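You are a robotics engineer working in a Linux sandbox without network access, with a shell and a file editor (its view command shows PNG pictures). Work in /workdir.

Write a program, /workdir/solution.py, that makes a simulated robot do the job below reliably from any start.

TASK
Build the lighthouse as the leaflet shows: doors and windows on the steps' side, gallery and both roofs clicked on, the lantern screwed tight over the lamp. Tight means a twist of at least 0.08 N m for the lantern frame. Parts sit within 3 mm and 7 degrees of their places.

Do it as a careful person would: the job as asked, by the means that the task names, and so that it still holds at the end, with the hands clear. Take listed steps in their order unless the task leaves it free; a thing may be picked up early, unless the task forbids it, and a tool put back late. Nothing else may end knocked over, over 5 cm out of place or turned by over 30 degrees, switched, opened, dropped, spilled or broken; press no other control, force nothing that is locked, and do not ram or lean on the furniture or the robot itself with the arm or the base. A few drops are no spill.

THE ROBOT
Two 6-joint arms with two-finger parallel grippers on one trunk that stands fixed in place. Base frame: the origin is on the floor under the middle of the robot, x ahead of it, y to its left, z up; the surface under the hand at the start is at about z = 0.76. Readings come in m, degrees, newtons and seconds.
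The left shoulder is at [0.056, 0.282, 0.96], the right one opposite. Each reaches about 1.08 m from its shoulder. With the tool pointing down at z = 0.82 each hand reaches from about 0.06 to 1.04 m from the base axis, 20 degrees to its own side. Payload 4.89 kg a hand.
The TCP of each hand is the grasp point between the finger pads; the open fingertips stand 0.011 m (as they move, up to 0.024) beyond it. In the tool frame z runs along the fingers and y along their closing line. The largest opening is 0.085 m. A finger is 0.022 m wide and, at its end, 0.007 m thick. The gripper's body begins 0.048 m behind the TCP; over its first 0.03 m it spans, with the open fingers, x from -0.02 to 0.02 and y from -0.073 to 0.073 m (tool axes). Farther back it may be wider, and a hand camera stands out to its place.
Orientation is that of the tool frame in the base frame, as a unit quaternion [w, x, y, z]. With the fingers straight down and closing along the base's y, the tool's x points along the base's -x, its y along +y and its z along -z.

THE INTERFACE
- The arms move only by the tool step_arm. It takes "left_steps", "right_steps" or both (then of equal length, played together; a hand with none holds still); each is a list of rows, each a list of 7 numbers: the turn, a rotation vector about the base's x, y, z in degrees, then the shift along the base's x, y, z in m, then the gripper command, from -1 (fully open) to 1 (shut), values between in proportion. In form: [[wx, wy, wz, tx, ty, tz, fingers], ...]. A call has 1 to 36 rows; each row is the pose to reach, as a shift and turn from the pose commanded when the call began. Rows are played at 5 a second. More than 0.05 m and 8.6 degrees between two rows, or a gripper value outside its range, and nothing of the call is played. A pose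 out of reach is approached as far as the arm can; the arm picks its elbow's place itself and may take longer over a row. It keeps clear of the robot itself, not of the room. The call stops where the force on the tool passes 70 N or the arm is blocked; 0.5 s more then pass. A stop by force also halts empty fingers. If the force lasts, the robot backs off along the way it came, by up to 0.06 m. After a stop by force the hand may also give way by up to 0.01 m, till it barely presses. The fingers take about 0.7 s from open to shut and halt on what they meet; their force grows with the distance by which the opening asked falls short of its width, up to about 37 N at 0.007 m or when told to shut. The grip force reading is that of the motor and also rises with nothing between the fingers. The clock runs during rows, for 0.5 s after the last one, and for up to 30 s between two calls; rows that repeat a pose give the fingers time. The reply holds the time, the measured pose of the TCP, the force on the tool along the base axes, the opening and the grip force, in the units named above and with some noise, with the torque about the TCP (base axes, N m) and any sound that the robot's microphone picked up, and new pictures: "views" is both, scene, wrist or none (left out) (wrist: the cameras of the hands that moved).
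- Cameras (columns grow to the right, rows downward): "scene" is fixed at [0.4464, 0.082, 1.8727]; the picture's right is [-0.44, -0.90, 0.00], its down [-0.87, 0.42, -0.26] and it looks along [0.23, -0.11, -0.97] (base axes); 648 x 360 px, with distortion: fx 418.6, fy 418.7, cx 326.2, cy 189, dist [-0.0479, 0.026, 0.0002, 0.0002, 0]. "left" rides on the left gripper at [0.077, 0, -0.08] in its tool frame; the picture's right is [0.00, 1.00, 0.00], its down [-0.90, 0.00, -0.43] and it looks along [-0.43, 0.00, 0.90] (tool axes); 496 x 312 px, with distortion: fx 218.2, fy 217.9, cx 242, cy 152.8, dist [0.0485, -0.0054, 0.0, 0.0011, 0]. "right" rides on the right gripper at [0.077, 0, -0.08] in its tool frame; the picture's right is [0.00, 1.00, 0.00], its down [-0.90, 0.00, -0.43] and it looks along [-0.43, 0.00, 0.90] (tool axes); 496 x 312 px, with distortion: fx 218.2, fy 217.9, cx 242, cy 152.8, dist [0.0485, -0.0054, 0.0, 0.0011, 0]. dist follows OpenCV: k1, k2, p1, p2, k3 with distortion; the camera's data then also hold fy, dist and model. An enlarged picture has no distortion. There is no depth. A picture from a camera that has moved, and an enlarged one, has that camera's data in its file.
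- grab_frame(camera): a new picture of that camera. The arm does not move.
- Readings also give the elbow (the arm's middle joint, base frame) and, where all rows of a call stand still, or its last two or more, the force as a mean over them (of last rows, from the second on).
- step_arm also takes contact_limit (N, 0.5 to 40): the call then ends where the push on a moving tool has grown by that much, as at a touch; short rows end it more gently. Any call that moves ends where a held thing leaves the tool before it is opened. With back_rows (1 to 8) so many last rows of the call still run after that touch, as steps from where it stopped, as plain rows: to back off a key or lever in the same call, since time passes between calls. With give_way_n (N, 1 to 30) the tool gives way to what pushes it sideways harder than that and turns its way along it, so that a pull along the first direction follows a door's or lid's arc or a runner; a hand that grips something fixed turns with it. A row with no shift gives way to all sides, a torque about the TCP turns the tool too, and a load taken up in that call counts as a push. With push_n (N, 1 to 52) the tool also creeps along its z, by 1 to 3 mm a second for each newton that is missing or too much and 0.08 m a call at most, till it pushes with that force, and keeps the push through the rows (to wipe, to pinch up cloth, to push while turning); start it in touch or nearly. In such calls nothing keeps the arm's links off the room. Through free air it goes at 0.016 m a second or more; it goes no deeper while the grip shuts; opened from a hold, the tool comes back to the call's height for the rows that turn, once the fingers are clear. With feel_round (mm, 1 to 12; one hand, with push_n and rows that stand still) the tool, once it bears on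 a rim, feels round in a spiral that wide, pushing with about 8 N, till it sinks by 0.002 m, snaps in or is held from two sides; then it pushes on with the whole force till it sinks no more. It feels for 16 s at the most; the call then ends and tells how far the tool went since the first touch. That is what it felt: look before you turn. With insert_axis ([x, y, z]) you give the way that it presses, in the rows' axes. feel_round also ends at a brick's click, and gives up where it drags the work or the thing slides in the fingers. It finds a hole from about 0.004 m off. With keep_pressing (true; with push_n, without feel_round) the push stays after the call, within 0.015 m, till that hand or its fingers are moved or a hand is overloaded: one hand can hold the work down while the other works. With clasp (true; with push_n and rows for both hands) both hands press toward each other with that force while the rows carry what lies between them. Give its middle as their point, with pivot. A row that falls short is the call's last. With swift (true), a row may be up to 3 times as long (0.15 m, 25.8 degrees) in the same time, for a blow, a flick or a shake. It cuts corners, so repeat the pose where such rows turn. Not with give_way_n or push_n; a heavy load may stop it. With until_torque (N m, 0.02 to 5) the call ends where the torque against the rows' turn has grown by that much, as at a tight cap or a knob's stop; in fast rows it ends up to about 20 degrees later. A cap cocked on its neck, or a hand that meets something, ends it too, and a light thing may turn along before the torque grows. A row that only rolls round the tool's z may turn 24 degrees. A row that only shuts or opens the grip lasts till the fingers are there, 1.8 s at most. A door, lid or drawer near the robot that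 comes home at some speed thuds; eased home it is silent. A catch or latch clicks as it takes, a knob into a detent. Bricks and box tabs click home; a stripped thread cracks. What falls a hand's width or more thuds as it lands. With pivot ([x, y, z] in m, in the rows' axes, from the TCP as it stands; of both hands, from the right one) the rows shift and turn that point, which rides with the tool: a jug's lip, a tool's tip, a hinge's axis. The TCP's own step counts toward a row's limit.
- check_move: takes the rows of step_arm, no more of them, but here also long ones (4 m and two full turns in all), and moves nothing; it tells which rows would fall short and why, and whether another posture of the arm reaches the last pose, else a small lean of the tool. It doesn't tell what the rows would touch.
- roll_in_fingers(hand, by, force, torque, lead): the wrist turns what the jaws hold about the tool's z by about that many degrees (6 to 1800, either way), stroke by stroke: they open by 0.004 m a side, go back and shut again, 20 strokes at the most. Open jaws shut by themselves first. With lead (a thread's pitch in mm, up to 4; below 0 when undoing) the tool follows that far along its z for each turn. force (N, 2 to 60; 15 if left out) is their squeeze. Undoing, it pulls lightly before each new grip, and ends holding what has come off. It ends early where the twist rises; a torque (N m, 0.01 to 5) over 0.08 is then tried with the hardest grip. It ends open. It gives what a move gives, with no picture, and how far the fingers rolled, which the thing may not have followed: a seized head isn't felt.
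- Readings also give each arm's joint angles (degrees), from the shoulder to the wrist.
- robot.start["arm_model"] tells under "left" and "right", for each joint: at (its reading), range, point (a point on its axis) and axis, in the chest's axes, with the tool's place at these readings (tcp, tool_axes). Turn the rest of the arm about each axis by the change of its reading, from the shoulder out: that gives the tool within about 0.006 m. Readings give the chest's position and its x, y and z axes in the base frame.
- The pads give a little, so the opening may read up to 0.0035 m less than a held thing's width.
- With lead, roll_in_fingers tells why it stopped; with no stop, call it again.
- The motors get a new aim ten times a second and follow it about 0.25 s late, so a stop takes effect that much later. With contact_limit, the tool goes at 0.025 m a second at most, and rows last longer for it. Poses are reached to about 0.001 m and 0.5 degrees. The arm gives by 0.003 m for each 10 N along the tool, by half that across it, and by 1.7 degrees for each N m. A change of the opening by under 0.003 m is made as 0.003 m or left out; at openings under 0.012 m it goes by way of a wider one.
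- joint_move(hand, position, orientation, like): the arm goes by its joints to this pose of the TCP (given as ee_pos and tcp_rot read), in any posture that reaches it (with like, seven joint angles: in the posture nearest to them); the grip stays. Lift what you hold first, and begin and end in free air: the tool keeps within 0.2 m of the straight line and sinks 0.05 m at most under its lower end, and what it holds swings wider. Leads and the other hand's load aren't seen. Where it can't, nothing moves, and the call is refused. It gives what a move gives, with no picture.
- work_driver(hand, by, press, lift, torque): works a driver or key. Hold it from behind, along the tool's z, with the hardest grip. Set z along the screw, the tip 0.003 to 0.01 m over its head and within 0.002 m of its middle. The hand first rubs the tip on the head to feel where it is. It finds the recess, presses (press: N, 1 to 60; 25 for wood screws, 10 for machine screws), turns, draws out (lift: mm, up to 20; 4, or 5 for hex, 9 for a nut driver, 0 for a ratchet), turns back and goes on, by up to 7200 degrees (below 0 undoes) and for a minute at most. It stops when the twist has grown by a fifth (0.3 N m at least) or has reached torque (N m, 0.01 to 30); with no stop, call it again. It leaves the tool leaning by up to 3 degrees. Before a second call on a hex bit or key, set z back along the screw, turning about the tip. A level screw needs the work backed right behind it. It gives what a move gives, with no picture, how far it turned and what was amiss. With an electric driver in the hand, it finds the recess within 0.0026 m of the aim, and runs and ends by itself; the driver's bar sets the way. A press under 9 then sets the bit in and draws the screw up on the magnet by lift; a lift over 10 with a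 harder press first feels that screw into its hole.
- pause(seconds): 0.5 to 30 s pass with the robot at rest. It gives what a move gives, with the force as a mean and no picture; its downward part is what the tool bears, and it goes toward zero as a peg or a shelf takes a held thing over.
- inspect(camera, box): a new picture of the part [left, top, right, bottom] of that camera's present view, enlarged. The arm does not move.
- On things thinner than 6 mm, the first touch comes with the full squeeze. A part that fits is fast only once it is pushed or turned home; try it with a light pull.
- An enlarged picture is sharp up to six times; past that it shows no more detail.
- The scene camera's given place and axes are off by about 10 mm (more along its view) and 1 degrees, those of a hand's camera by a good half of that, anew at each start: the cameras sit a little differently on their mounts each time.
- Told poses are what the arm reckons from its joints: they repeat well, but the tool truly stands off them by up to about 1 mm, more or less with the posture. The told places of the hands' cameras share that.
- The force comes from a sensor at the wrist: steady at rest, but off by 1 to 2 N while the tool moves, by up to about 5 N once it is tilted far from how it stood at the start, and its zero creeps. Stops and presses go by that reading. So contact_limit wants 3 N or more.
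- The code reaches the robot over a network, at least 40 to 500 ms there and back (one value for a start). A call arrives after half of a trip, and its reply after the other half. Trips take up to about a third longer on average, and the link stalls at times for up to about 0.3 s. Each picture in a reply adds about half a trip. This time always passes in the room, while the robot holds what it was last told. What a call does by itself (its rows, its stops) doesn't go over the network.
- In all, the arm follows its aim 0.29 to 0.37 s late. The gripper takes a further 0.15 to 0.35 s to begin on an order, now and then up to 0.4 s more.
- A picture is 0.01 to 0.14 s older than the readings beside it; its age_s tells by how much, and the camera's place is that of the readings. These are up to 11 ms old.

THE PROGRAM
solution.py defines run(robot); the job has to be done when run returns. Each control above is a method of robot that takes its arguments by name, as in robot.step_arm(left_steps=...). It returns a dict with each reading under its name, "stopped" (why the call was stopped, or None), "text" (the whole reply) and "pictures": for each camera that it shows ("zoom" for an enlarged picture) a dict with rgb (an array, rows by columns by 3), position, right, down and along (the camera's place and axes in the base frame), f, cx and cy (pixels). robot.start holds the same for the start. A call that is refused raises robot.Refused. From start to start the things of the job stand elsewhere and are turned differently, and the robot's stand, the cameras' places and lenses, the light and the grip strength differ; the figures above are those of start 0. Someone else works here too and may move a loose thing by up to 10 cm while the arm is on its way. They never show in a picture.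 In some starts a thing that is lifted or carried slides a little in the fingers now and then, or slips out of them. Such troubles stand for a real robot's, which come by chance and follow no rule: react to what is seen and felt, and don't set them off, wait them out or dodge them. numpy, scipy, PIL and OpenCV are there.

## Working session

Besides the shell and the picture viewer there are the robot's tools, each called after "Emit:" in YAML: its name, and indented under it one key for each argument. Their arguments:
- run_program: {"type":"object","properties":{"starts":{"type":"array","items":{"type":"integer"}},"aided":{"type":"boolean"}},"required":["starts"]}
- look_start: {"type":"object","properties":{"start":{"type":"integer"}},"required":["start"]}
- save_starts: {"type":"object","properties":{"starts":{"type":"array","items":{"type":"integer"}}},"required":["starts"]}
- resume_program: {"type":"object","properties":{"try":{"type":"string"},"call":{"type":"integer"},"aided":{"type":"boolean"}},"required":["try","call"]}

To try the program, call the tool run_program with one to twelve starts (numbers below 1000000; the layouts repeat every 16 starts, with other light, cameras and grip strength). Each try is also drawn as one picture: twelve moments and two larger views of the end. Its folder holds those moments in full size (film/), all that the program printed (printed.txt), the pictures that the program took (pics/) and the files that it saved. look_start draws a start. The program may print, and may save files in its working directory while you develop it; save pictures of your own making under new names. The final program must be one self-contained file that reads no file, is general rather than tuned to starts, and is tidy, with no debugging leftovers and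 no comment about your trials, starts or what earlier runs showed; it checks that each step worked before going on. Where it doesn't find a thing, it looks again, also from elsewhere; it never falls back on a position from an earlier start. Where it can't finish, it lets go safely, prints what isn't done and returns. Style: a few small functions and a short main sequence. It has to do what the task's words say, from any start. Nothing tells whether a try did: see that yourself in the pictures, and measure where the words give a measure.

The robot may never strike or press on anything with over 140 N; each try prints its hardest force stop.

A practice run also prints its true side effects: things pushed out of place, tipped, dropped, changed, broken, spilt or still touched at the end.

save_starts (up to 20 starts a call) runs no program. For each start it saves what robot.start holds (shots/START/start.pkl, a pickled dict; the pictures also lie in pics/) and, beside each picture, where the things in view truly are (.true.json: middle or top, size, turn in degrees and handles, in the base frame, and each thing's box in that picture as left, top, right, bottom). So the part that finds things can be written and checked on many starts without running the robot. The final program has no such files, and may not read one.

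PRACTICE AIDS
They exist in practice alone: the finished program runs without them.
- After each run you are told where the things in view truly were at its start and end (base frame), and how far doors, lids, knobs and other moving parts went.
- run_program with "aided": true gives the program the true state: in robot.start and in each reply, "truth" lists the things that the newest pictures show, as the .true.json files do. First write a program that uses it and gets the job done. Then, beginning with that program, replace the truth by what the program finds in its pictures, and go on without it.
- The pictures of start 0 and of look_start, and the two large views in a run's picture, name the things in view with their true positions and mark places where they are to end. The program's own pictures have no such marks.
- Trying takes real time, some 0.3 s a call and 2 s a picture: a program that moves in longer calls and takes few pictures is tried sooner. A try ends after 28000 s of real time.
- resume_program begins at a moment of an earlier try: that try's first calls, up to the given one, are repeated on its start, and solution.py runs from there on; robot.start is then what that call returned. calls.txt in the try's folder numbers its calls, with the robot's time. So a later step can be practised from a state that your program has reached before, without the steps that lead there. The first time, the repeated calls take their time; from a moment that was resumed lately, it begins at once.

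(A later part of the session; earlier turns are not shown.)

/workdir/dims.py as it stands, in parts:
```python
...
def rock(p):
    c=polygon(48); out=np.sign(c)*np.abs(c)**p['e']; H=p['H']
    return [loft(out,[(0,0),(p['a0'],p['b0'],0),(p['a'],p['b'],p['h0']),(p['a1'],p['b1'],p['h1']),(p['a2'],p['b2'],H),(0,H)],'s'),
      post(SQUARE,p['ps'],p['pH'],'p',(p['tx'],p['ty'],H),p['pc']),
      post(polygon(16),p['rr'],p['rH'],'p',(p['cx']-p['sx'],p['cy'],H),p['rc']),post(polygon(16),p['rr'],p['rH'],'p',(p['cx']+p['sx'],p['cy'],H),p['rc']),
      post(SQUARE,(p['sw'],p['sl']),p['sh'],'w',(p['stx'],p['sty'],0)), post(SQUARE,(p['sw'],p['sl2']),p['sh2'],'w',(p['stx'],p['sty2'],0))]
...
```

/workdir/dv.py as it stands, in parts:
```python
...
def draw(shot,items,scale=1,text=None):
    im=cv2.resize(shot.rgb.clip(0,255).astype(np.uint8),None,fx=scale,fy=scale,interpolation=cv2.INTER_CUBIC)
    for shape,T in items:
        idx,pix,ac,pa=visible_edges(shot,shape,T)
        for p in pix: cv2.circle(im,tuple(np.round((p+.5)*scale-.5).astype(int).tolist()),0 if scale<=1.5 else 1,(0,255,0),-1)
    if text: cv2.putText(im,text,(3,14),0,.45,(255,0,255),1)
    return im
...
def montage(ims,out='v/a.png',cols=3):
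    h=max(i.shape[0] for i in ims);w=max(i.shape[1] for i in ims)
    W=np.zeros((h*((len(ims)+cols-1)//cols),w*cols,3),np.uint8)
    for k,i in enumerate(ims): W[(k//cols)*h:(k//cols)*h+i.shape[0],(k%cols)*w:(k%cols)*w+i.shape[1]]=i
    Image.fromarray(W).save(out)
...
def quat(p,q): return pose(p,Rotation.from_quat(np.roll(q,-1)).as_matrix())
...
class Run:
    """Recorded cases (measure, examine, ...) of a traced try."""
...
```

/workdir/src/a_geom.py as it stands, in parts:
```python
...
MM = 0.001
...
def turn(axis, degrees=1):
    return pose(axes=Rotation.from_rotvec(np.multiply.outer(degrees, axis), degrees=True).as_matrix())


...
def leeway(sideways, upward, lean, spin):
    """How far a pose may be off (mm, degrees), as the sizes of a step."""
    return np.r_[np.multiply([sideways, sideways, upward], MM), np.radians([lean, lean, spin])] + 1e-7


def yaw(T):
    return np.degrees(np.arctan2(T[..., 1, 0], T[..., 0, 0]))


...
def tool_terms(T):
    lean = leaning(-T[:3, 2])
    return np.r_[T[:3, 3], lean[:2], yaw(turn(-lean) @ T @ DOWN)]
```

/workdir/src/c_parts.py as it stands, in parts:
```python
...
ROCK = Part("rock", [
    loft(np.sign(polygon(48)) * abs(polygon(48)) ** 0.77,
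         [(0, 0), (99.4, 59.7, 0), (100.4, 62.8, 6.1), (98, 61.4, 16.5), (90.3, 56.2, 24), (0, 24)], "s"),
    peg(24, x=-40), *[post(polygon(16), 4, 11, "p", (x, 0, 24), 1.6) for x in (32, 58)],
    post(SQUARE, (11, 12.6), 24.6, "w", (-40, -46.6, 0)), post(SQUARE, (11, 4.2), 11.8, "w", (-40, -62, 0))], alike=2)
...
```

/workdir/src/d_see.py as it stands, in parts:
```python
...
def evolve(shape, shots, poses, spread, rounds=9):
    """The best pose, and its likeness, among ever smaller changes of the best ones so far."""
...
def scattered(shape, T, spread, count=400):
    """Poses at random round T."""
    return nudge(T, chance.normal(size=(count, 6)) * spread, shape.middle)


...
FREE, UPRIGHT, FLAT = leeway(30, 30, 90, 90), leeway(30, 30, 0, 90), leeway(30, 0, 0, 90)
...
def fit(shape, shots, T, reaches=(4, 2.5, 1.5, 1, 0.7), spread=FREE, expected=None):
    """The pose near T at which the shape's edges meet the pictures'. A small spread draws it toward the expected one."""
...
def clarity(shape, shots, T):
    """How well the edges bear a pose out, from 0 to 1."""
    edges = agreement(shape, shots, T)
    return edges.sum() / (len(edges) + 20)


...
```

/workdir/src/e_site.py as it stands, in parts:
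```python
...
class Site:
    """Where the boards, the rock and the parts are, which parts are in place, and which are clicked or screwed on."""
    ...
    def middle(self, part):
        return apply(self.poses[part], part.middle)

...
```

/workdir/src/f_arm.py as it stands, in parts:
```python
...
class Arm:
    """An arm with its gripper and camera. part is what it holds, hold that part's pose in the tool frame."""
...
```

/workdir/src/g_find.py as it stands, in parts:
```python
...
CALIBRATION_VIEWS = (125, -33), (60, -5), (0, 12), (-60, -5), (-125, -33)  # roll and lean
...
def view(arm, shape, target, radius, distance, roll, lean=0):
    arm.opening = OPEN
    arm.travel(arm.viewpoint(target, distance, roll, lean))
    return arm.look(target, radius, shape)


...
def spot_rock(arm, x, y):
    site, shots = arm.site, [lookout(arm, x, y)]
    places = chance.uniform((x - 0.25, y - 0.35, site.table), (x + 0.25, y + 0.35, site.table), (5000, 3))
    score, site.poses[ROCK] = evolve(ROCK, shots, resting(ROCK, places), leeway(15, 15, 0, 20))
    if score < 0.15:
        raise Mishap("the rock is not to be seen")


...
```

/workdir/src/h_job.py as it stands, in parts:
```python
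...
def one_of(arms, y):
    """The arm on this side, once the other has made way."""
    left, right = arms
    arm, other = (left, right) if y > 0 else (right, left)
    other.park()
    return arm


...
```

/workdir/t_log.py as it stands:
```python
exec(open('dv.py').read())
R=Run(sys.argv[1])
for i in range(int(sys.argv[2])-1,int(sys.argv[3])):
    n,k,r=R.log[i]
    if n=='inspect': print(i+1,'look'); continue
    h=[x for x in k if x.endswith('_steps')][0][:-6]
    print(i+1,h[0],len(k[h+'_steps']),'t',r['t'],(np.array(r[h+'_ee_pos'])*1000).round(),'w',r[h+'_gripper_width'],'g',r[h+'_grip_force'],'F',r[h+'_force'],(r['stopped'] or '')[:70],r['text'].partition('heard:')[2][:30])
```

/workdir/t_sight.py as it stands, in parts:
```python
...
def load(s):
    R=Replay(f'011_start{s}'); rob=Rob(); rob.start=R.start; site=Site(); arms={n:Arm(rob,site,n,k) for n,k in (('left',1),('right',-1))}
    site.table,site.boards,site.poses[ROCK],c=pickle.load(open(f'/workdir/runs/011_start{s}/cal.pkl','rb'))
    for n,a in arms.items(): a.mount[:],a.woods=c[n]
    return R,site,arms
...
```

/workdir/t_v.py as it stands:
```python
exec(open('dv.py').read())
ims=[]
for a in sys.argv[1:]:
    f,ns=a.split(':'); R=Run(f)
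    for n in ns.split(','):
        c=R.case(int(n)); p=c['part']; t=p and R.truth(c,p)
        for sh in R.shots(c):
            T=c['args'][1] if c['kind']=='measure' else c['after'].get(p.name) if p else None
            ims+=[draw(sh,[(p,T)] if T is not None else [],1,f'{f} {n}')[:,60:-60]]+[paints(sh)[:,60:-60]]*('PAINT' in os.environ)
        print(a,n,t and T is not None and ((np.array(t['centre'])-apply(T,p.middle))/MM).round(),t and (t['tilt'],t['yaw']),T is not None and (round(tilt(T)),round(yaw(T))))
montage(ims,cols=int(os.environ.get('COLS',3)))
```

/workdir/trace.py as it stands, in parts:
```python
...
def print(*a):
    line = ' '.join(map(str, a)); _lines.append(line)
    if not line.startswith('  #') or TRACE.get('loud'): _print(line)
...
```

View /workdir/v/a.png

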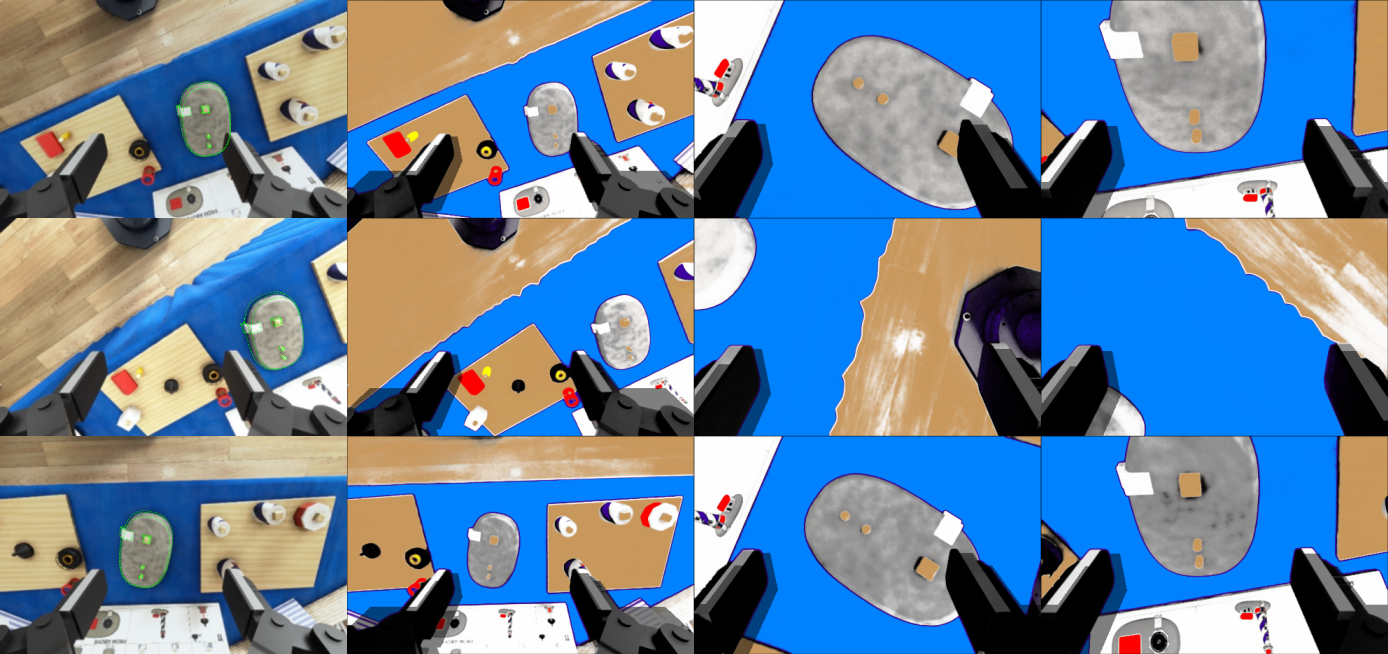

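```bash
cd /workdir && export OMP_NUM_THREADS=1 && cat > t_59.py <<'E'
exec(open('dv.py').read())
start,log=pickle.load(open('runs/017_start59/log.pkl','rb'))
class Rep:
    Refused=KeyError
    def __init__(s): s.start=start; s.i=0
    def __getattr__(s,name):
        def call(**k):
            s.i+=1; assert log[s.i-1][0]==name; return log[s.i-1][2]
        return call
site=Site(); arms=Arm(Rep(),site,'left',1),; rb=arms[0].robot; arms+=Arm(rb,site,'right',-1),
arm=one_of(arms,1)
spot_rock(arm,.7,0); rock=site.poses[ROCK]; print(rock[:3,3],yaw(rock))
shots = [view(arm, ROCK, site.middle(ROCK), 0.11, 0.26, roll, lean) for roll, lean in CALIBRATION_VIEWS]
ims=[draw(s,[(ROCK,rock)]) for s in shots]
for guess in (rock, rock @ turn(Z, 180)):
    arm.mount[:] = np.eye(4)
    rough = [evolve(ROCK, [shot], scattered(ROCK, guess, leeway(12, 12, 0, 6)), leeway(8, 8, 0, 5))[1] for shot in shots]
    fits=[fit(ROCK, [shot], T, (8, 5, 3, 2, 1), UPRIGHT) for shot, T in zip(shots, rough)]
    for a,b,s in zip(rough,fits,shots): print(a[:3,3]/MM,yaw(a),b[:3,3]/MM,yaw(b),clarity(ROCK,[s],b))
    ims+=[draw(s,[(ROCK,T)]) for s,T in zip(shots,fits)]
montage([cv2.resize(im,None,fx=.6,fy=.6,interpolation=cv2.INTER_AREA) for im in ims],cols=5)
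E
python t_59.py
```

```text
[0.77 0.1  0.75] -112.04761837779563
[766.18  69.3  717.  ] -112.34862147241807 [765.1   68.22 714.57] -110.62741344251572 0.07976002304814755
[788.2   92.79 702.14] -108.39917595915318 [789.26  92.91 700.63] -105.58434965677554 0.07294196478915535
[787.9   65.32 705.61] -122.25239993953254 [790.03  68.48 705.87] -124.7978141393296 0.0888147866487748
[757.39  96.95 757.65] -124.1426504992289 [756.68  98.03 761.53] -124.46361236186262 0.055521010545357484
[757.31  99.31 723.37] -112.33252618883057 [757.75  98.   727.39] -112.70303392280816 0.08519743346886036
[759.75  71.05 744.9 ] 63.45716712889011 [757.72  68.13 740.13] 65.01502992361759 0.07001485869264083
[746.74  66.06 755.97] 55.71203809637223 [744.61  64.77 754.67] 56.09900368577676 0.07975622368550213
[774.36  80.08 734.77] 51.044880625725256 [775.73  82.23 735.7 ] 48.726191649759244 0.07679769179969524
[748.09  78.28 753.03] 53.620736477271336 [748.18  77.36 750.54] 53.7665596316629 0.05439595132463468
[747.89  77.77 753.57] 55.67169470025434 [745.85  76.66 751.17] 57.719410632793824 0.07033995451529598
```

View /workdir/v/a.png

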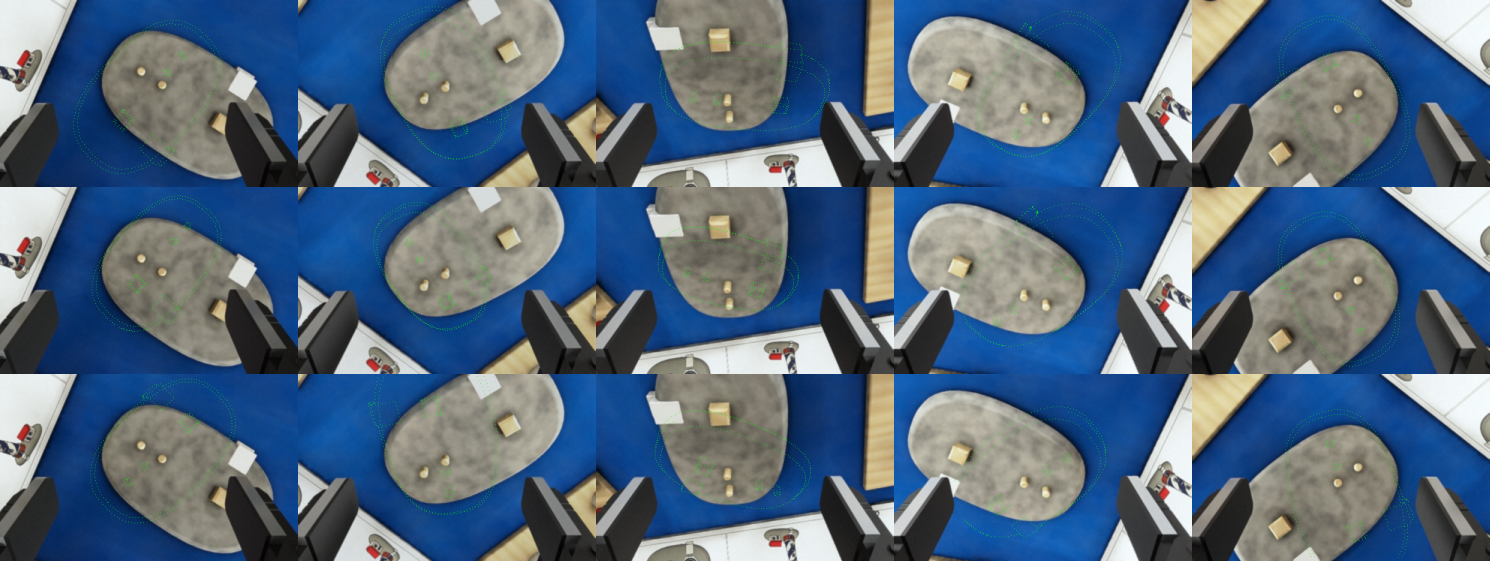

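```bash
cd /workdir && export OMP_NUM_THREADS=1 && python t_log.py 017_start51 341 362; python t_v.py 017_start51:345,347,348; grep -n "galler\|frame\|lanter\|swing" runs/017_start55/trace.txt | tail -48
```

```text
341 look
342 r 13 t 945.6 [ 804. -329.  794.] w 0.0512 g 0.1 F [-0.6, -0.2, 0.2]  
343 r 1 t 947.8 [ 804. -329.  794.] w 0.0403 g 37.4 F [-1.0, -0.4, 0.0]  
344 r 6 t 950.0 [ 804. -330.  829.] w 0.0403 g 37.5 F [-1.1, -0.3, -0.7]  
345 look
346 r 13 t 955.5 [ 792.  -62. 1070.] w 0.0403 g 37.6 F [-1.3, 0.0, -0.4]  
347 look
348 look
349 r 3 t 960.8 [ 777.  -32. 1068.] w 0.0403 g 37.2 F [-0.2, -0.1, -0.6]  
350 r 5 t 962.7 [ 777.  -31. 1053.] w 0.04 g 35.9 F [-0.3, -0.7, -0.2]  
351 r 3 t 964.2 [ 777.  -31. 1051.] w 0.04 g 36.4 F [-0.2, -0.3, 0.3]  
352 r 3 t 965.8 [ 777.  -32. 1049.] w 0.04 g 36.3 F [-0.8, 0.0, 0.0]  
353 r 12 t 969.2 [ 777.  -32. 1037.] w 0.04 g 36.1 F [-0.9, -0.3, 0.4]  
354 r 1 t 970.7 [ 777.  -32. 1037.] w 0.0496 g 0.0 F [-0.8, -0.5, 0.4]  
355 r 6 t 972.9 [ 777.  -32. 1092.] w 0.0496 g 0.0 F [-0.8, 0.2, -0.6]  
356 r 5 t 974.9 [ 777.  -32. 1103.] w 0.0496 g 0.1 F [-0.3, 0.3, -1.2]  
357 r 1 t 976.9 [ 777.  -32. 1103.] w 0.0 g 26.9 F [-0.1, 0.7, -1.0]  
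358 r 5 t 978.8 [ 777.  -31. 1091.] w 0.0 g 27.2 F [-0.3, -0.5, 0.0]  
359 r 9 t 981.5 [ 777.  -32. 1081.] w 0.0 g 26.9 F [-1.1, -0.1, 0.9] stopped in row 8 (right hand): the force on the tool changed by as muc 
360 r 9 t 984.2 [ 777.  -32. 1079.] w 0.0 g 28.7 F [-0.6, -0.3, 34.6]   snap
361 r 1 t 986.7 [ 778.  -32. 1081.] w 0.0099 g 0.0 F [-0.4, 0.7, 1.4]  
362 r 6 t 988.9 [ 776.  -33. 1114.] w 0.0099 g 0.0 F [-0.3, -0.3, -0.2]  
017_start51:345,347,348 345 [-1. -0. -1.] (0, -34.0) (0, 2)
017_start51:345,347,348 347 [-1. -0.  4.] (2, -26.0) (0, 10)
017_start51:345,347,348 348 [-0. -0. -1.] (0, 20.0) (0, 33)
116:  #331 swing 55 z 981.8 M [-0.06, -0.3, -0.15] F [-2.6, 1.2, -1.7] 
117:  #333 swing -75 z 981.6 M [-0.07, -0.29, -0.09] F [-1.2, -0.5, 3.0] 
118:  #335 swing 75 z 979.1 M [-0.02, -0.35, -0.15] F [-1.8, 0.2, 2.0] 
119:  #337 swing -75 z 982.0 M [0.02, -0.26, -0.14] F [-1.7, 0.3, -2.8] stopped in row 6 (right hand): the torque grew by the amount asked; the commanded pose is 
120:  #339 swing 35 z 981.9 M [-0.08, -0.29, -0.15] F [-2.3, 1.2, -1.3] 
121:  #341 swing -70 z 981.8 M [-0.01, -0.2, -0.09] F [-1.2, -0.5, 4.4] 
122:  #343 swing 70 z 979.2 M [-0.11, -0.37, -0.17] F [-2.2, 0.7, 1.4] 
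123:  #345 swing -70 z 982.2 M [0.05, -0.33, -0.16] F [-1.8, 0.4, -1.3] stopped in row 6 (right hand): the torque grew by the amount asked; the commanded pose is 
124:  #347 swing 40 z 982.0 M [-0.04, -0.27, -0.14] F [-2.2, 1.2, -1.9] 
125:  #349 swing -75 z 981.5 M [-0.02, -0.21, -0.11] F [-1.1, -0.4, 3.6] 
126:  #351 swing 75 z 979.1 M [-0.11, -0.31, -0.13] F [-1.8, 1.0, 0.6] 
127:  #353 swing -75 z 982.5 M [0.11, -0.26, -0.04] F [-1.3, 0.2, -0.9] stopped in row 10 (right hand): the torque grew by the amount asked; the commanded pose is
128:  #355 swing 75 z 982.7 M [-0.12, -0.26, -0.13] F [-2.1, 1.4, -0.9] 
129:  #357 swing -75 z 982.1 M [0.0, -0.23, -0.08] F [-1.1, -0.8, 3.8] 
130:  #359 swing 75 z 979.2 M [-0.03, -0.34, -0.16] F [-2.1, 0.7, 0.6] 
131:The lantern frame: it slipped out of the fingers.
133:  #375 assign lanter:0.47[82  1]/27 pointe:0.35[ 66 -27]/91
135:The lantern frame: it is not where it was seen.
138:  #400 examine lantern frame [819.7  -8.9 992.4] yaw 162.4 tilt 0.1 lead/ev [0.74 0.6  0.55 0.51]
139:  #403 measure lanter d [-0.23 -0.35  0.02] [ 0.   -0.    0.03] 0.81
141:  #406 swing -50 z 992.0 M [-0.01, -0.41, -0.11] F [-1.0, -0.3, 2.8] 
142:  #408 swing 70 z 986.7 M [-0.09, -0.33, -0.15] F [-2.6, 1.3, -1.3] 
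143:  #410 swing -70 z 987.5 M [-0.07, -0.45, -0.1] F [-0.4, -0.8, 2.8] 
144:  #412 swing 70 z 982.8 M [-0.07, -0.29, -0.16] F [-2.3, 1.1, -1.2] 
145:  #414 swing -70 z 982.6 M [-0.02, -0.34, -0.11] F [0.0, -1.0, 3.1] 
146:  #416 swing 75 z 979.5 M [-0.06, -0.36, -0.15] F [-2.3, 0.8, 0.9] 
147:  #418 swing -75 z 981.8 M [0.09, -0.34, -0.01] F [-1.8, -0.3, 4.2] 
148:  #420 swing 75 z 979.3 M [-0.06, -0.33, -0.16] F [-1.6, 0.5, 2.4] 
149:The lantern frame: it slipped out of the fingers.
152:  #445 examine lantern frame [820.5  -8.3 991.7] yaw -63.3 tilt 0.3 lead/ev [0.77 0.56 0.56 0.52]
153:  #448 measure lanter d [-0.65 -0.06 -0.01] [ 0.    0.   -0.02] 0.85
155:  #452 swing 65 z 992.2 M [-0.11, -0.29, -0.16] F [-2.3, 1.4, -1.2] 
156:  #454 swing -70 z 991.7 M [-0.14, -0.3, -0.04] F [-0.9, -0.4, 3.8] 
157:  #456 swing 70 z 987.9 M [-0.1, -0.28, -0.13] F [-2.3, 1.3, -1.6] 
158:  #458 swing -70 z 987.7 M [0.01, -0.3, -0.09] F [-1.9, 0.9, -2.2] stopped in row 3 (right hand): the torque grew by the amount asked; the commanded pose is 
159:  #459 swing -60 z 987.8 M [-0.07, -0.35, -0.09] F [-1.3, 1.4, -2.3] stopped in row 3 (right hand): the torque grew by the amount asked; the commanded pose is 
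160:  #460 swing -55 z 987.8 M [-0.02, -0.36, -0.1] F [-1.9, 1.3, -2.4] stopped in row 3 (right hand): the torque grew by the amount asked; the commanded pose is 
161:  #463 measure lanter d [-0.19 -0.6   0.31] [ 0.2  -0.09 -0.03] 0.81
162:  #466 measure galler d [-1.44  1.2  -0.06] [-0. -0.  0.] 0.63
167:  #473 measure galler d [-1.06 -0.14  0.04] [-0.   -0.   -0.04] 0.80
169:  #476 swing 24 z 971.3 M [-0.14, -0.27, -0.09] F [-1.1, 1.2, 1.6] 
170:  #477 swing -11 z 971.1 M [-0.13, -0.16, -0.1] F [-1.9, 0.9, -0.4] 
171:  #481 measure galler d [0.89 1.2  0.17] [-0.  0. -0.] 0.63
176:  #487 measure galler d [ 0.37 -0.2   0.02] [ 0.    0.   -0.09] 0.76
178:  #490 swing 14 z 971.3 M [-0.06, -0.28, -0.18] F [-2.9, 1.6, 0.4] 
179:  #491 swing -11 z 971.3 M [-0.06, -0.25, -0.14] F [-2.1, 1.4, -1.4] 
180:  #495 measure galler d [ 0.32  1.86 -0.2 ] [-0.  0. -0.] 0.63
190:  #514 measure lanter d [-0.44 -0.48  0.  ] [ 0. -0.  0.] 0.69
```

View /workdir/v/a.png

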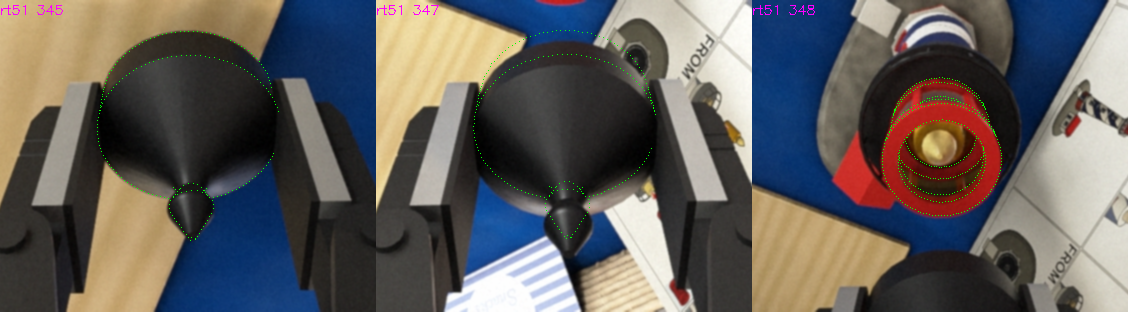

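```bash
cd /workdir && export OMP_NUM_THREADS=1 && cat > t_55.py <<'E'
exec(open('dv.py').read())
R=Run(sys.argv[1])
for i in range(int(sys.argv[2])-1,int(sys.argv[3])):
    n,k,r=R.log[i]
    if n=='inspect': continue
    h=[x for x in k if x.endswith('_steps')][0][:-6]
    T=quat(r[h+'_ee_pos'],r[h+'_tcp_rot'])
    print(i+1,len(k[h+'_steps']),'last',np.array(k[h+'_steps'][-1][3:6])*1000,'P' if 'push_n' in k else ' ',(T[:3,3]*1000).round(1),tool_terms(T)[3:].round(),'w',r[h+'_gripper_width'],'F',r[h+'_force'],'el',r[h+'_joint angles'][3],(r['stopped'] or '')[30:60])
print(R.log[int(sys.argv[4])-1][2]['text'][:1200])
E
python t_55.py 017_start55 403 423 410
```

```text
404 13 last [  0.74  22.55 -50.11]   [ 818.5  -18.3 1037.3] [ 24.  -1. -92.] w 0.0429 F [-2.1, 0.9, -1.8] el 43.6 
405 1 last [0. 0. 0.]   [ 818.5  -18.4 1037.4] [ 24.  -1. -93.] w 0.0324 F [-2.1, 1.0, -1.9] el 43.9 
406 7 last [-6.66  3.97  0.  ] P [ 812.2  -13.  1036.9] [  14.  -19. -143.] w 0.0324 F [-1.0, -0.3, 2.8] el 61.1 
407 1 last [0. 0. 0.]   [ 812.1  -13.  1037. ] [  14.  -19. -143.] w 0.042 F [-0.9, 0.9, -3.5] el 61.2 
408 9 last [ 9.59 -5.16 -0.1 ]   [ 822.   -17.7 1031.7] [ 23.   7. -72.] w 0.042 F [-2.6, 1.3, -1.3] el 26.6 
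409 1 last [0. 0. 0.]   [ 821.9  -18.  1032.9] [ 23.   7. -72.] w 0.0324 F [-2.2, 1.6, -0.9] el 26.2 
410 9 last [-10.05   3.56   4.  ] P [ 812.2  -10.9 1032.5] [  14.  -19. -143.] w 0.0324 F [-0.4, -0.8, 2.8] el 61.3 
411 1 last [0. 0. 0.]   [ 812.1  -11.2 1032.6] [  14.  -19. -143.] w 0.0423 F [-0.8, 0.7, -3.4] el 61.5 
412 9 last [ 9.54 -6.98 -0.1 ]   [ 821.2  -17.1 1027.8] [ 23.   7. -73.] w 0.0423 F [-2.3, 1.1, -1.2] el 27.2 
413 1 last [0. 0. 0.]   [ 821.4  -17.1 1028. ] [ 23.   7. -73.] w 0.0327 F [-2.0, 1.5, -1.2] el 26.9 
414 9 last [-9.59  2.71  4.5 ] P [ 811.4  -11.5 1027.5] [  14.  -20. -143.] w 0.0327 F [0.0, -1.0, 3.1] el 62.5 
415 1 last [0. 0. 0.]   [ 811.3  -11.7 1027.6] [  14.  -20. -144.] w 0.0423 F [-0.4, 0.6, -3.6] el 62.6 
416 10 last [11.02 -6.28 -0.1 ]   [ 822.8  -17.3 1024.5] [ 22.   9. -69.] w 0.0423 F [-2.3, 0.8, 0.9] el 21.3 
417 1 last [0. 0. 0.]   [ 821.9  -17.8 1026.3] [ 22.   9. -69.] w 0.0276 F [-1.9, -0.2, 5.5] el 21.3 
418 10 last [-10.13   3.48   1.2 ] P [ 813.   -13.3 1026.7] [  14.  -20. -143.] w 0.0273 F [-1.8, -0.3, 4.2] el 62.3 
419 1 last [0. 0. 0.]   [ 812.9  -13.3 1026.7] [  14.  -20. -143.] w 0.0375 F [-0.4, 0.4, -3.6] el 62.4 
420 10 last [ 9.47 -4.66  0.  ]   [ 823.   -17.6 1024.3] [ 22.   8. -68.] w 0.0375 F [-1.6, 0.5, 2.4] el 22.5 
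421 1 last [0. 0. 0.]   [ 822.4  -18.2 1026.5] [ 22.   8. -68.] w 0.0 F [-1.8, -0.1, 5.2] el 22.2 
422 1 last [0. 0. 0.]   [ 822.4  -18.6 1027. ] [ 22.   9. -68.] w 0.0099 F [-2.1, 0.9, -0.4] el 22.1 
423 6 last [  8.   -20.48  50.41]   [ 828.3  -38.7 1072.3] [ 22.   8. -69.] w 0.0099 F [-2.1, 1.4, -1.4] el 3.2 
t: 1066.4
left_ee_pos: [0.45, 0.4797, 1.0802]
left_tcp_rot: [0.002, -0.001, 1.0, 0.002]
left_force: [-0.1, 0.1, 0.0]
left_moment: [-0.02, 0.0, -0.01]
left_gripper_width: 0.0852
left_grip_force: 0.0
left_joint angles: [-28.5, -16.2, 0.0, 113.0, 97.0, 90.1, -28.5]
left_elbow: [-0.0409, 0.3571, 1.368]
right_ee_pos: [0.8122, -0.0109, 1.0325]
right_tcp_rot: [-0.062, 0.927, 0.313, 0.198]
right_force: [-0.4, -0.8, 2.8]
right_moment: [-0.07, -0.45, -0.1]
right_gripper_width: 0.0324
right_grip_force: 43.3
right_joint angles: [17.4, 39.4, 0.0, 61.3, 123.6, 82.7, 161.7]
right_elbow: [0.3159, -0.3319, 1.2879]
right joints allow a turn about the tool's z of: [10.0, -330.0]
chest position: [-0.0001, 0.0001, 0.9601]
chest axes: [[1.0, 0.0, 0.0002], [0.0, 1.0, 0.0], [-0.0002, 0.0, 1.0]]
```

```bash
cd /workdir && export OMP_NUM_THREADS=1 && for s in 60 56 54 57; do echo $s; grep "swing" runs/017_start$s/trace.txt | cut -c1-32 | tr '\n' ' ' | sed 's/swing//g; s/  */ /g'; echo; done; grep -n "frame\|lanter\|swing\|grasp\|touch" runs/017_start55/trace.txt | sed -n '/examine lantern/,$p' | head -24 | cut -c1-150; python t_55.py 017_start55 449 462 458 | grep -v "^left\|^chest"
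```

```text
60
 #279 -155 z 994.4 M [0.0 #283 320 z 994.0 M [0.06 #285 -159 z 993.6 M [-0. #286 -159 z 993.1 M [0.0 #290 320 z 993.2 M [0.04 #292 -159 z 992.5 M [0.0 #293 -159 z 991.7 M [0.0 #296 315 z 991.6 M [0.02 #298 -159 z 990.8 M [-0. #299 -159 z 990.1 M [-0. #303 320 z 990.7 M [0.03 #305 -159 z 990.8 M [0.0 #306 -159 z 990.9 M [0.0 #307 -159 z 990.9 M [0.0 #322 24 z 969.9 M [0.03, #323 -11 z 970.1 M [0.05 
56
 #280 -159 z 993.3 M [-0. #281 -125 z 992.8 M [-0. #285 325 z 992.6 M [-0.0 #287 -159 z 992.2 M [-0. #288 -159 z 991.3 M [-0. #292 320 z 991.5 M [-0.0 #294 -159 z 991.1 M [-0. #295 -159 z 989.9 M [-0. #298 315 z 990.1 M [-0.0 #300 -159 z 989.3 M [0.0 #301 -159 z 989.2 M [-0. #302 -140 z 989.0 M [0.0 #303 -135 z 988.9 M [-0. #317 22 z 969.7 M [0.0, #318 -11 z 969.8 M [0.0, 
54
 #317 -80 z 992.9 M [0.02 #321 325 z 992.8 M [-0.0 #323 -159 z 992.4 M [-0. #324 -159 z 991.5 M [-0. #327 315 z 992.0 M [-0.0 #329 -159 z 991.1 M [-0. #330 -159 z 990.5 M [-0. #334 320 z 990.2 M [-0.0 #336 -159 z 989.3 M [-0. #337 -159 z 988.9 M [-0. #340 315 z 988.7 M [0.0, #342 -159 z 989.0 M [-0. #343 -159 z 988.9 M [-0. #344 -159 z 988.7 M [-0. #358 24 z 968.1 M [-0.04 #359 -11 z 968.2 M [0.01 
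57
 #266 -45 z 995.4 M [-0.0 #270 325 z 995.1 M [-0.0 #272 -159 z 994.4 M [-0. #273 -159 z 993.8 M [-0. #277 320 z 994.0 M [-0.0 #279 -159 z 993.4 M [-0. #280 -159 z 992.7 M [-0. #283 315 z 993.0 M [0.01 #285 -159 z 992.2 M [-0. #286 -159 z 991.6 M [0.0 #290 320 z 991.7 M [-0.0 #292 -159 z 991.4 M [-0. #293 -159 z 991.3 M [-0. #294 -159 z 991.3 M [-0. #308 24 z 971.2 M [0.0, #309 -11 z 971.2 M [-0.0 
84:  #249 examine lantern frame [ 838.9 -530.5  777.1] yaw -6.7 tilt 90.0 lead/ev [0.7  0.57 0.57 0.6 ]
85:  #252 measure lanter d [-0.15 -0.38  0.04] [ 0.   -0.    0.01] 0.72
86:  #254 grasp w 32.7 [ 36.86  -4.16 -96.5 ] off [ 0.08  0.04 -0.2 ]
87:  #256 measure lanter d [-0.19  0.4  -0.16] [ 0.03 -0.    1.01] 0.65
88:  #259 measure lanter d [0.87 0.84 1.2 ] [ 0.07 -0.06 -0.06] 0.65
89:  #261 touch_down [ 0.69  0.03 -0.02] F [-0.5, 1.2, -5.9]
90:  #269 examine lantern frame [ 729.  -470.1  770.4] yaw -137.0 tilt 0.1 lead/ev [0.78 0.65 0.67 0.65]
91:  #272 measure lanter d [-0.5   0.03 -0.06] [0.   0.   0.21] 0.80
92:  #274 grasp w 32.1 [   5.21   -5.71 -136.95] off [-0.41  0.12  0.41]
93:  #276 measure lanter d [-0.55  0.5  -0.28] [ 0.05  0.18 -0.18] 0.80
94:  #278 measure lanter d [0.24 0.2  0.23] [0.12 0.13 0.09] 0.82
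97:  #284 touch_down [-0.08  0.02  5.02] F [-0.3, 0.5, -0.2]
99:  #294 examine lantern frame [821.4  -7.9 996.3] yaw -151.0 tilt 0.2 lead/ev [0.73 0.52 0.5  0.54]
100:  #299 measure lanter d [-0.53  0.03 -0.02] [ 0. -0. -0.] 0.83
101:  #301 grasp w 32.1 [  16.31  -17.43 -135.79] off [ 0.47  0.12 -0.15]
102:  #303 swing 65 z 995.9 M [-0.1, -0.24, -0.13] F [-2.0, 1.4, -1.1] 
103:  #305 swing -75 z 995.0 M [0.02, -0.33, -0.08] F [-0.4, -0.2, 3.0] 
104:  #307 swing 75 z 990.3 M [-0.07, -0.3, -0.14] F [-2.4, 1.1, -1.5] 
105:  #309 swing -75 z 990.0 M [-0.01, -0.35, -0.06] F [0.1, -1.5, 2.4] 
106:  #311 swing 75 z 985.3 M [-0.05, -0.3, -0.15] F [-2.5, 1.1, -1.4] 
107:  #313 swing -75 z 985.1 M [-0.28, -0.29, -0.08] F [0.0, -2.0, 2.9] 
108:  #315 swing 75 z 980.6 M [-0.11, -0.31, -0.14] F [-2.2, 1.3, -0.5] 
109:  #317 swing -75 z 981.5 M [0.0, -0.21, -0.07] F [-0.8, -0.4, 4.1] 
110:  #319 swing 75 z 980.6 M [-0.07, -0.43, -0.17] F [-2.3, 0.5, 3.0] 
449 13 last [ 15.55  13.59 -50.01]   [ 812.1  -15.  1036.1] [  16.  -19. -139.] w 0.0432 F [-0.7, 0.8, -3.1] el 61.6 
450 1 last [0. 0. 0.]   [ 812.1  -15.1 1036.3] [  16.  -19. -139.] w 0.0324 F [-0.8, 0.8, -2.8] el 61.6 
451 1 last [0. 0. 0.]   [ 812.1  -15.  1036.3] [  16.  -19. -139.] w 0.042 F [-0.7, 0.9, -2.8] el 61.6 
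452 9 last [10.59 -3.18  0.  ]   [ 822.6  -17.7 1036.9] [ 23.   6. -73.] w 0.042 F [-2.3, 1.4, -1.2] el 27.5 
453 1 last [0. 0. 0.]   [ 822.6  -17.7 1036.8] [ 23.   6. -73.] w 0.0312 F [-2.1, 1.2, -1.2] el 27.3 
454 9 last [-11.06   3.3   -0.5 ] P [ 811.2  -14.2 1036.3] [  14.  -20. -143.] w 0.0312 F [-0.9, -0.4, 3.8] el 62.5 
455 1 last [0. 0. 0.]   [ 811.2  -14.4 1036.4] [  14.  -20. -143.] w 0.0417 F [-0.9, 0.8, -3.2] el 62.5 
456 9 last [11.49 -3.77 -0.1 ]   [ 823.2  -17.1 1032.6] [ 23.   6. -74.] w 0.0417 F [-2.3, 1.3, -1.6] el 27.6 
457 1 last [0. 0. 0.]   [ 823.2  -17.3 1032.5] [ 23.   6. -74.] w 0.0321 F [-2.4, 1.5, -1.3] el 27.4 
458 9 last [-11.66   2.9    3.8 ] P [ 820.3  -17.5 1032.4] [ 24.   1. -86.] w 0.0321 F [-1.9, 0.9, -2.2] el 40.3  the torque grew by the amount
459 8 last [-8.97  3.39  0.  ] P [ 819.5  -17.5 1032.5] [ 24.  -1. -91.] w 0.0321 F [-1.3, 1.4, -2.3] el 44.2  the torque grew by the amount
460 7 last [-8.22  3.47  0.  ] P [ 819.   -17.7 1032.5] [ 24.  -3. -96.] w 0.0321 F [-1.9, 1.3, -2.4] el 47.3  the torque grew by the amount
461 1 last [0. 0. 0.]   [ 819.1  -17.4 1032.5] [ 24.  -3. -96.] w 0.042 F [-1.9, 1.2, -2.5] el 47.1 
462 6 last [ -2.94 -22.45  50.12]   [ 816.6  -40.1 1082.3] [ 24.  -3. -96.] w 0.042 F [-1.8, 1.2, -2.6] el 43.2 
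t: 1191.2
right_ee_pos: [0.8203, -0.0175, 1.0324]
right_tcp_rot: [-0.15, 0.665, 0.716, 0.148]
right_force: [-1.9, 0.9, -2.2]
right_moment: [0.01, -0.3, -0.09]
right_gripper_width: 0.0321
right_grip_force: 43.8
right_joint angles: [12.3, 48.9, 0.0, 40.3, 93.5, 66.1, 99.0]
right_elbow: [0.3708, -0.3449, 1.2399]
right joints allow a turn about the tool's z of: [70.0, -270.0]
stopped in row 3 (right hand): the torque grew by the amount asked; the commanded pose is now the measured one
```

```bash
cd /workdir && export OMP_NUM_THREADS=1 && sed -n '/examine gallery/,$p' runs/017_start52/trace.txt | cut -c1-190 | head -50; grep -B3 -A1 "^The" runs/017_start52/trace.txt | head -14 | cut -c1-160;  grep -B3 -A3 "^The" runs/017_start49/trace.txt runs/017_start54/trace.txt -h | cut -c1-200
```

```text
  #304 examine gallery [ 746.3 -247.4  769.3] yaw -33.3 tilt 0.2 lead/ev [0.59 0.46 0.43 0.49]
  #307 measure galler d [0.26 0.68 0.1 ] [-0.   -0.   -0.22] 0.67
  #309 grasp w 54.4 [ -0.14  -0.08 -33.35] off [0.01 0.17 1.02]
  #311 measure galler d [-0.01  0.46  0.8 ] [-0.1   0.   -0.02] 0.68
The gallery: it slipped out of the fingers.
  #318 assign pointe:0.35[68 -1]/102 lamp:0.37[ 60 -38]/68 lanter:0.48[ 65 -17]/2
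  #325 assign galler:0.28[ 77 -10]/177 pointe:0.34[68 -1]/101 lamp:0.37[ 60 -38]/68 lanter:0.48[ 65 -17]/2
  #334 examine gallery [ 767.4 -102.7  786.7] yaw 64.2 tilt 179.9 lead/ev [0.44 0.36 0.36 0.32]
  #338 measure galler d [-0.63 -0.84  0.08] [ 0.   -0.    0.08] 0.48
  #340 grasp w 54.4 [ 40.69 -14.46  70.12] off [ 0.3  -0.27 -0.04]
  #342 measure galler d [ 0.05  0.66 -0.08] [ 0.11  0.46 -0.34] 0.64
The gallery: it slipped out of the fingers.
  #349 assign pointe:0.34[68 -1]/101 lamp:0.39[ 60 -37]/79 lanter:0.46[ 65 -17]/1
  #356 assign pointe:0.32[68  0]/96 lamp:0.39[ 60 -37]/79 lanter:0.46[ 65 -17]/1
  #364 examine FAILED it is not where it was seen [0.12 0.09 0.1  0.1   inf 0.1 ]
The gallery: it is not where it was seen.
  #370 assign lamp:0.44[ 61 -38]/2 lanter:0.46[ 65 -17]/2 pointe:0.34[ 57 -19]/102
  #377 assign pointe:0.38[68 -1]/99 lamp:0.44[ 61 -38]/2 lanter:0.46[ 65 -17]/2
  #385 examine FAILED it is not where it was seen [0.07 0.06 0.09 0.05  inf 0.09]
The gallery: it is not where it was seen.
  #391 assign pointe:0.38[68 -1]/99 galler:0.19[ 82 -49]/137 lamp:0.36[ 61 -36]/74 lanter:0.47[ 65 -17]/2
  #398 assign pointe:0.36[71 -8]/94 galler:0.19[ 82 -49]/137 lamp:0.36[ 61 -36]/74 lanter:0.47[ 65 -17]/2
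  #405 examine FAILED it is not where it was seen [0.16 0.21 0.15 0.22  inf 0.17]
The gallery: it is not where it was seen.
  #411 assign pointe:0.36[71 -8]/94 galler:0.18[83  7]/132 lamp:0.42[ 61 -38]/2 lanter:0.47[ 65 -17]/1
  #418 assign galler:0.21[85 60]/99 pointe:0.36[68 -1]/91 lamp:0.42[ 61 -38]/2 lanter:0.47[ 65 -17]/1
  #424 examine FAILED it is not where it was seen [0.2  0.15 0.16 0.08  inf 0.2 ]
The gallery: it is not where it was seen.
DEV ABORT
  #127 measure wide d d [ 0.27 -0.1  -0.  ] [-0.    0.    0.44] 0.61
  #129 grasp w 49.9 [   0.25   -0.03 -139.4 ] off [-0.29  0.15  0.35]
  #131 measure wide d d [ 0.5  -0.13  0.38] [ 0.06  0.1  -0.3 ] 0.53
The wide drum: it slipped out of the fingers.
  #138 assign wide d:0.44[65 26]/0 middle:0.41[66 40]/1 narrow:0.38[74 43]/1 galler:0.19[ 75 -43]/146 lamp:0.34[ 62 -37]/72 lanter:0.47[ 65 -17]/1 pointe:0.35[ 
--
  #173 measure middle d [ 0.32  0.12 -0.01] [0.   0.   0.43] 0.60
  #175 grasp w 43.5 [   0.03   -0.11 -144.83] off [-0.25  0.12 -0.23]
  #177 measure middle d [ 0.22 -0.31  0.19] [0.08 0.03 0.34] 0.51
The middle drum: it slipped out of the fingers.
  #184 assign middle:0.53[64 24]/92 narrow:0.36[73 43]/8 galler:0.23[83 -5]/85 lamp:0.34[ 62 -37]/72 lanter:0.47[ 65 -17]/1 pointe:0.35[ 72 -25]/60
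--
  #253 touch_down [ 0.26 -0.1  -0.79] F [-0.7, 0.1, 0.9]
  #256 measure narrow d [-0.14 -0.13 -0.51] [-0.28 -0.14  0.86] 0.66
  #46 examine cottage [ 629.3 -209.5  769.7] yaw -81.5 tilt 0.2 lead/ev [0.54 0.49 0.4  0.48]
  #49 measure FAILED the cottage is not where it should be [0.04 0.04 0.05 0.04 0.04 0.05]
  #49 grasp FAILED the cottage is not where it should be [0.04 0.04 0.05 0.04 0.04 0.05]
The cottage: the cottage is not where it should be.
  #55 assign plinth:0.47[67 36]/1 wide d:0.44[63 14]/2 middle:0.41[56 22]/1 narrow:0.42[49 31]/94 cottag:0.47[ 56 -23]/0 cottag:0.68[ 50 -41]/3 galler:0.28[ 54 -13]/13 lamp:0.45[ 68 -20]/5 lanter:0.47
  #61 examine cottage [ 562.5 -232.5  769.4] yaw -85.0 tilt 0.5 lead/ev [0.6  0.44 0.51 0.51]
  #65 measure cottag d [-0.92  0.32  0.02] [ 0.   -0.    0.79] 0.78
--
  #461 touch_down [ 0.71 -0.12  0.12] F [0.3, -0.3, 1.0]
  #462 press 21 [ 0.81  0.19 -1.68] F [-0.1, -0.1, 21.5]  snap
  #465 measure pointe d [-0.91 -0.49 -0.61] [-0.12  0.08 -0.08] 0.74
The lighthouse is built.
--
  #138 touch_down [0.04 0.06 0.82] F [0.0, 0.6, 0.7]
  #141 measure wide d d [ 0.01 -0.06  0.94] [ 0.29 -0.12  0.46] 0.62
  #147 examine FAILED it is not where it was seen [ 0.25  0.37  0.22  0.34 95.06  0.29]
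The middle drum: it is not where it was seen.
  #153 assign middle:0.37[75 59]/2 narrow:0.41[62 28]/96 galler:0.30[73 -3]/26 lamp:0.41[ 70 -30]/3 lanter:0.47[80 -4]/0 pointe:0.49[ 80 -11]/9
  #159 examine middle drum [749.5 588.  767.6] yaw -24.3 tilt 0.3 lead/ev [0.55 0.47 0.45 0.49]
  #163 measure middle d [-0.06 -0.15  0.06] [-0.    0.    0.42] 0.56
--
  #389 press 6 [ 0.08 -0.05  2.87] F [0.2, 0.6, 5.8] 
  #390 press 21 [0.22 0.21 1.44] F [-0.1, 0.1, 21.9]  snap
  #393 measure pointe d [-0.34  0.01  2.42] [ 0.3  -0.16  0.12] 0.72
The lighthouse is built.
```

```bash
cd /workdir && export OMP_NUM_THREADS=1 && PAINT=1 COLS=4 python t_v.py 017_start52:356,377 && cp v/a.png v/b.png; python t_v.py 017_start54:147; cat t_s.py; python t_log.py 017_start52 309 313;  python t_log.py 017_start52 340 345
```

```text
017_start52:356,377 356 None None False
017_start52:356,377 377 None None False
017_start54:147 147 False (0, -23.0) False
_n=__name__; __name__='x'; exec(open('t_e.py').read()); __name__=_n
class A: pass
def first_truth(R):
    return truth(int(R.name.split('start')[1]))
if __name__=='__main__':
  out={}
  for f in sys.argv[1:]:
    R=Run(f); TR=first_truth(R); arms=[]; t0=time.time()
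    cs=[c for c in R.cases if c['kind']=='sightings'][:2]; site=site_of(cs[1])
    for c in cs:
        a=A(); a.site=site_of(c); a.side=1 if c['arm']=='left' else -1; a.sightings=sightings(a,R.shots(c)); arms.append(a)
    assign(site,arms); al=sum((a.sightings for a in arms),[]); row=[]
    for p in LEAFLET_ORDER:
        c=np.array(TR[p]['centre']); d=lambda T: norm(apply(T,p.middle)-c)
        good=max([(sc,tilt(T)) for sc,q,T in al if q is p and d(T)<.02],default=(0,0)); bad=max([(sc,tilt(T)) for sc,q,T in al if q is p and d(T)>.02],default=(0,0))
        e=d(site.poses[p])/MM if p in site.poses else 999
        row.append(f"{p.name[:3]}{good[0]:.2f}/{bad[0]:.2f}"+(f'!!({good[1]:.0f},{bad[1]:.0f})' if e>20 else ''))
    pickle.dump([(sc,q.name,T,norm(apply(T,q.middle)-TR[q]['centre'])) for sc,q,T in al],open(f'runs/{f}/sight.pkl','wb'))
    print(f[-2:],' '.join(row),'%.0fs'%(time.time()-t0),flush=True)
309 r 1 t 940.3 [ 746. -247.  798.] w 0.0544 g 37.5 F [-1.0, -0.3, 1.2]  
310 r 6 t 942.5 [ 746. -248.  833.] w 0.0544 g 37.6 F [-1.3, -0.3, 0.0]  
311 look
312 r 11 t 948.7 [ 684.  -66. 1018.] w 0.0 g 30.6 F [-1.1, -0.9, 0.3] stopped in row 9 (right hand): the held thing left the tool; the comma  thud
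stopped in row 9 (right 
313 r 11 t 952.0 [ 606. -211. 1051.] w 0.0851 g 0.0 F [-0.4, -0.4, 0.8]  
340 r 1 t 1047.1 [ 764. -110.  788.] w 0.0544 g 37.4 F [-2.4, -1.5, 1.2]  
341 r 6 t 1049.3 [ 764. -110.  823.] w 0.0544 g 37.3 F [-1.8, -1.1, -0.4]  
342 look
343 r 20 t 1054.7 [ 739. -176.  832.] w 0.0 g 2.9 F [-1.4, -1.1, 1.0] stopped in row 9 (right hand): the held thing left the tool; the comma 
344 r 16 t 1059.1 [ 572. -234. 1051.] w 0.0851 g 0.1 F [-0.1, -0.4, 0.3]  
345 look
```

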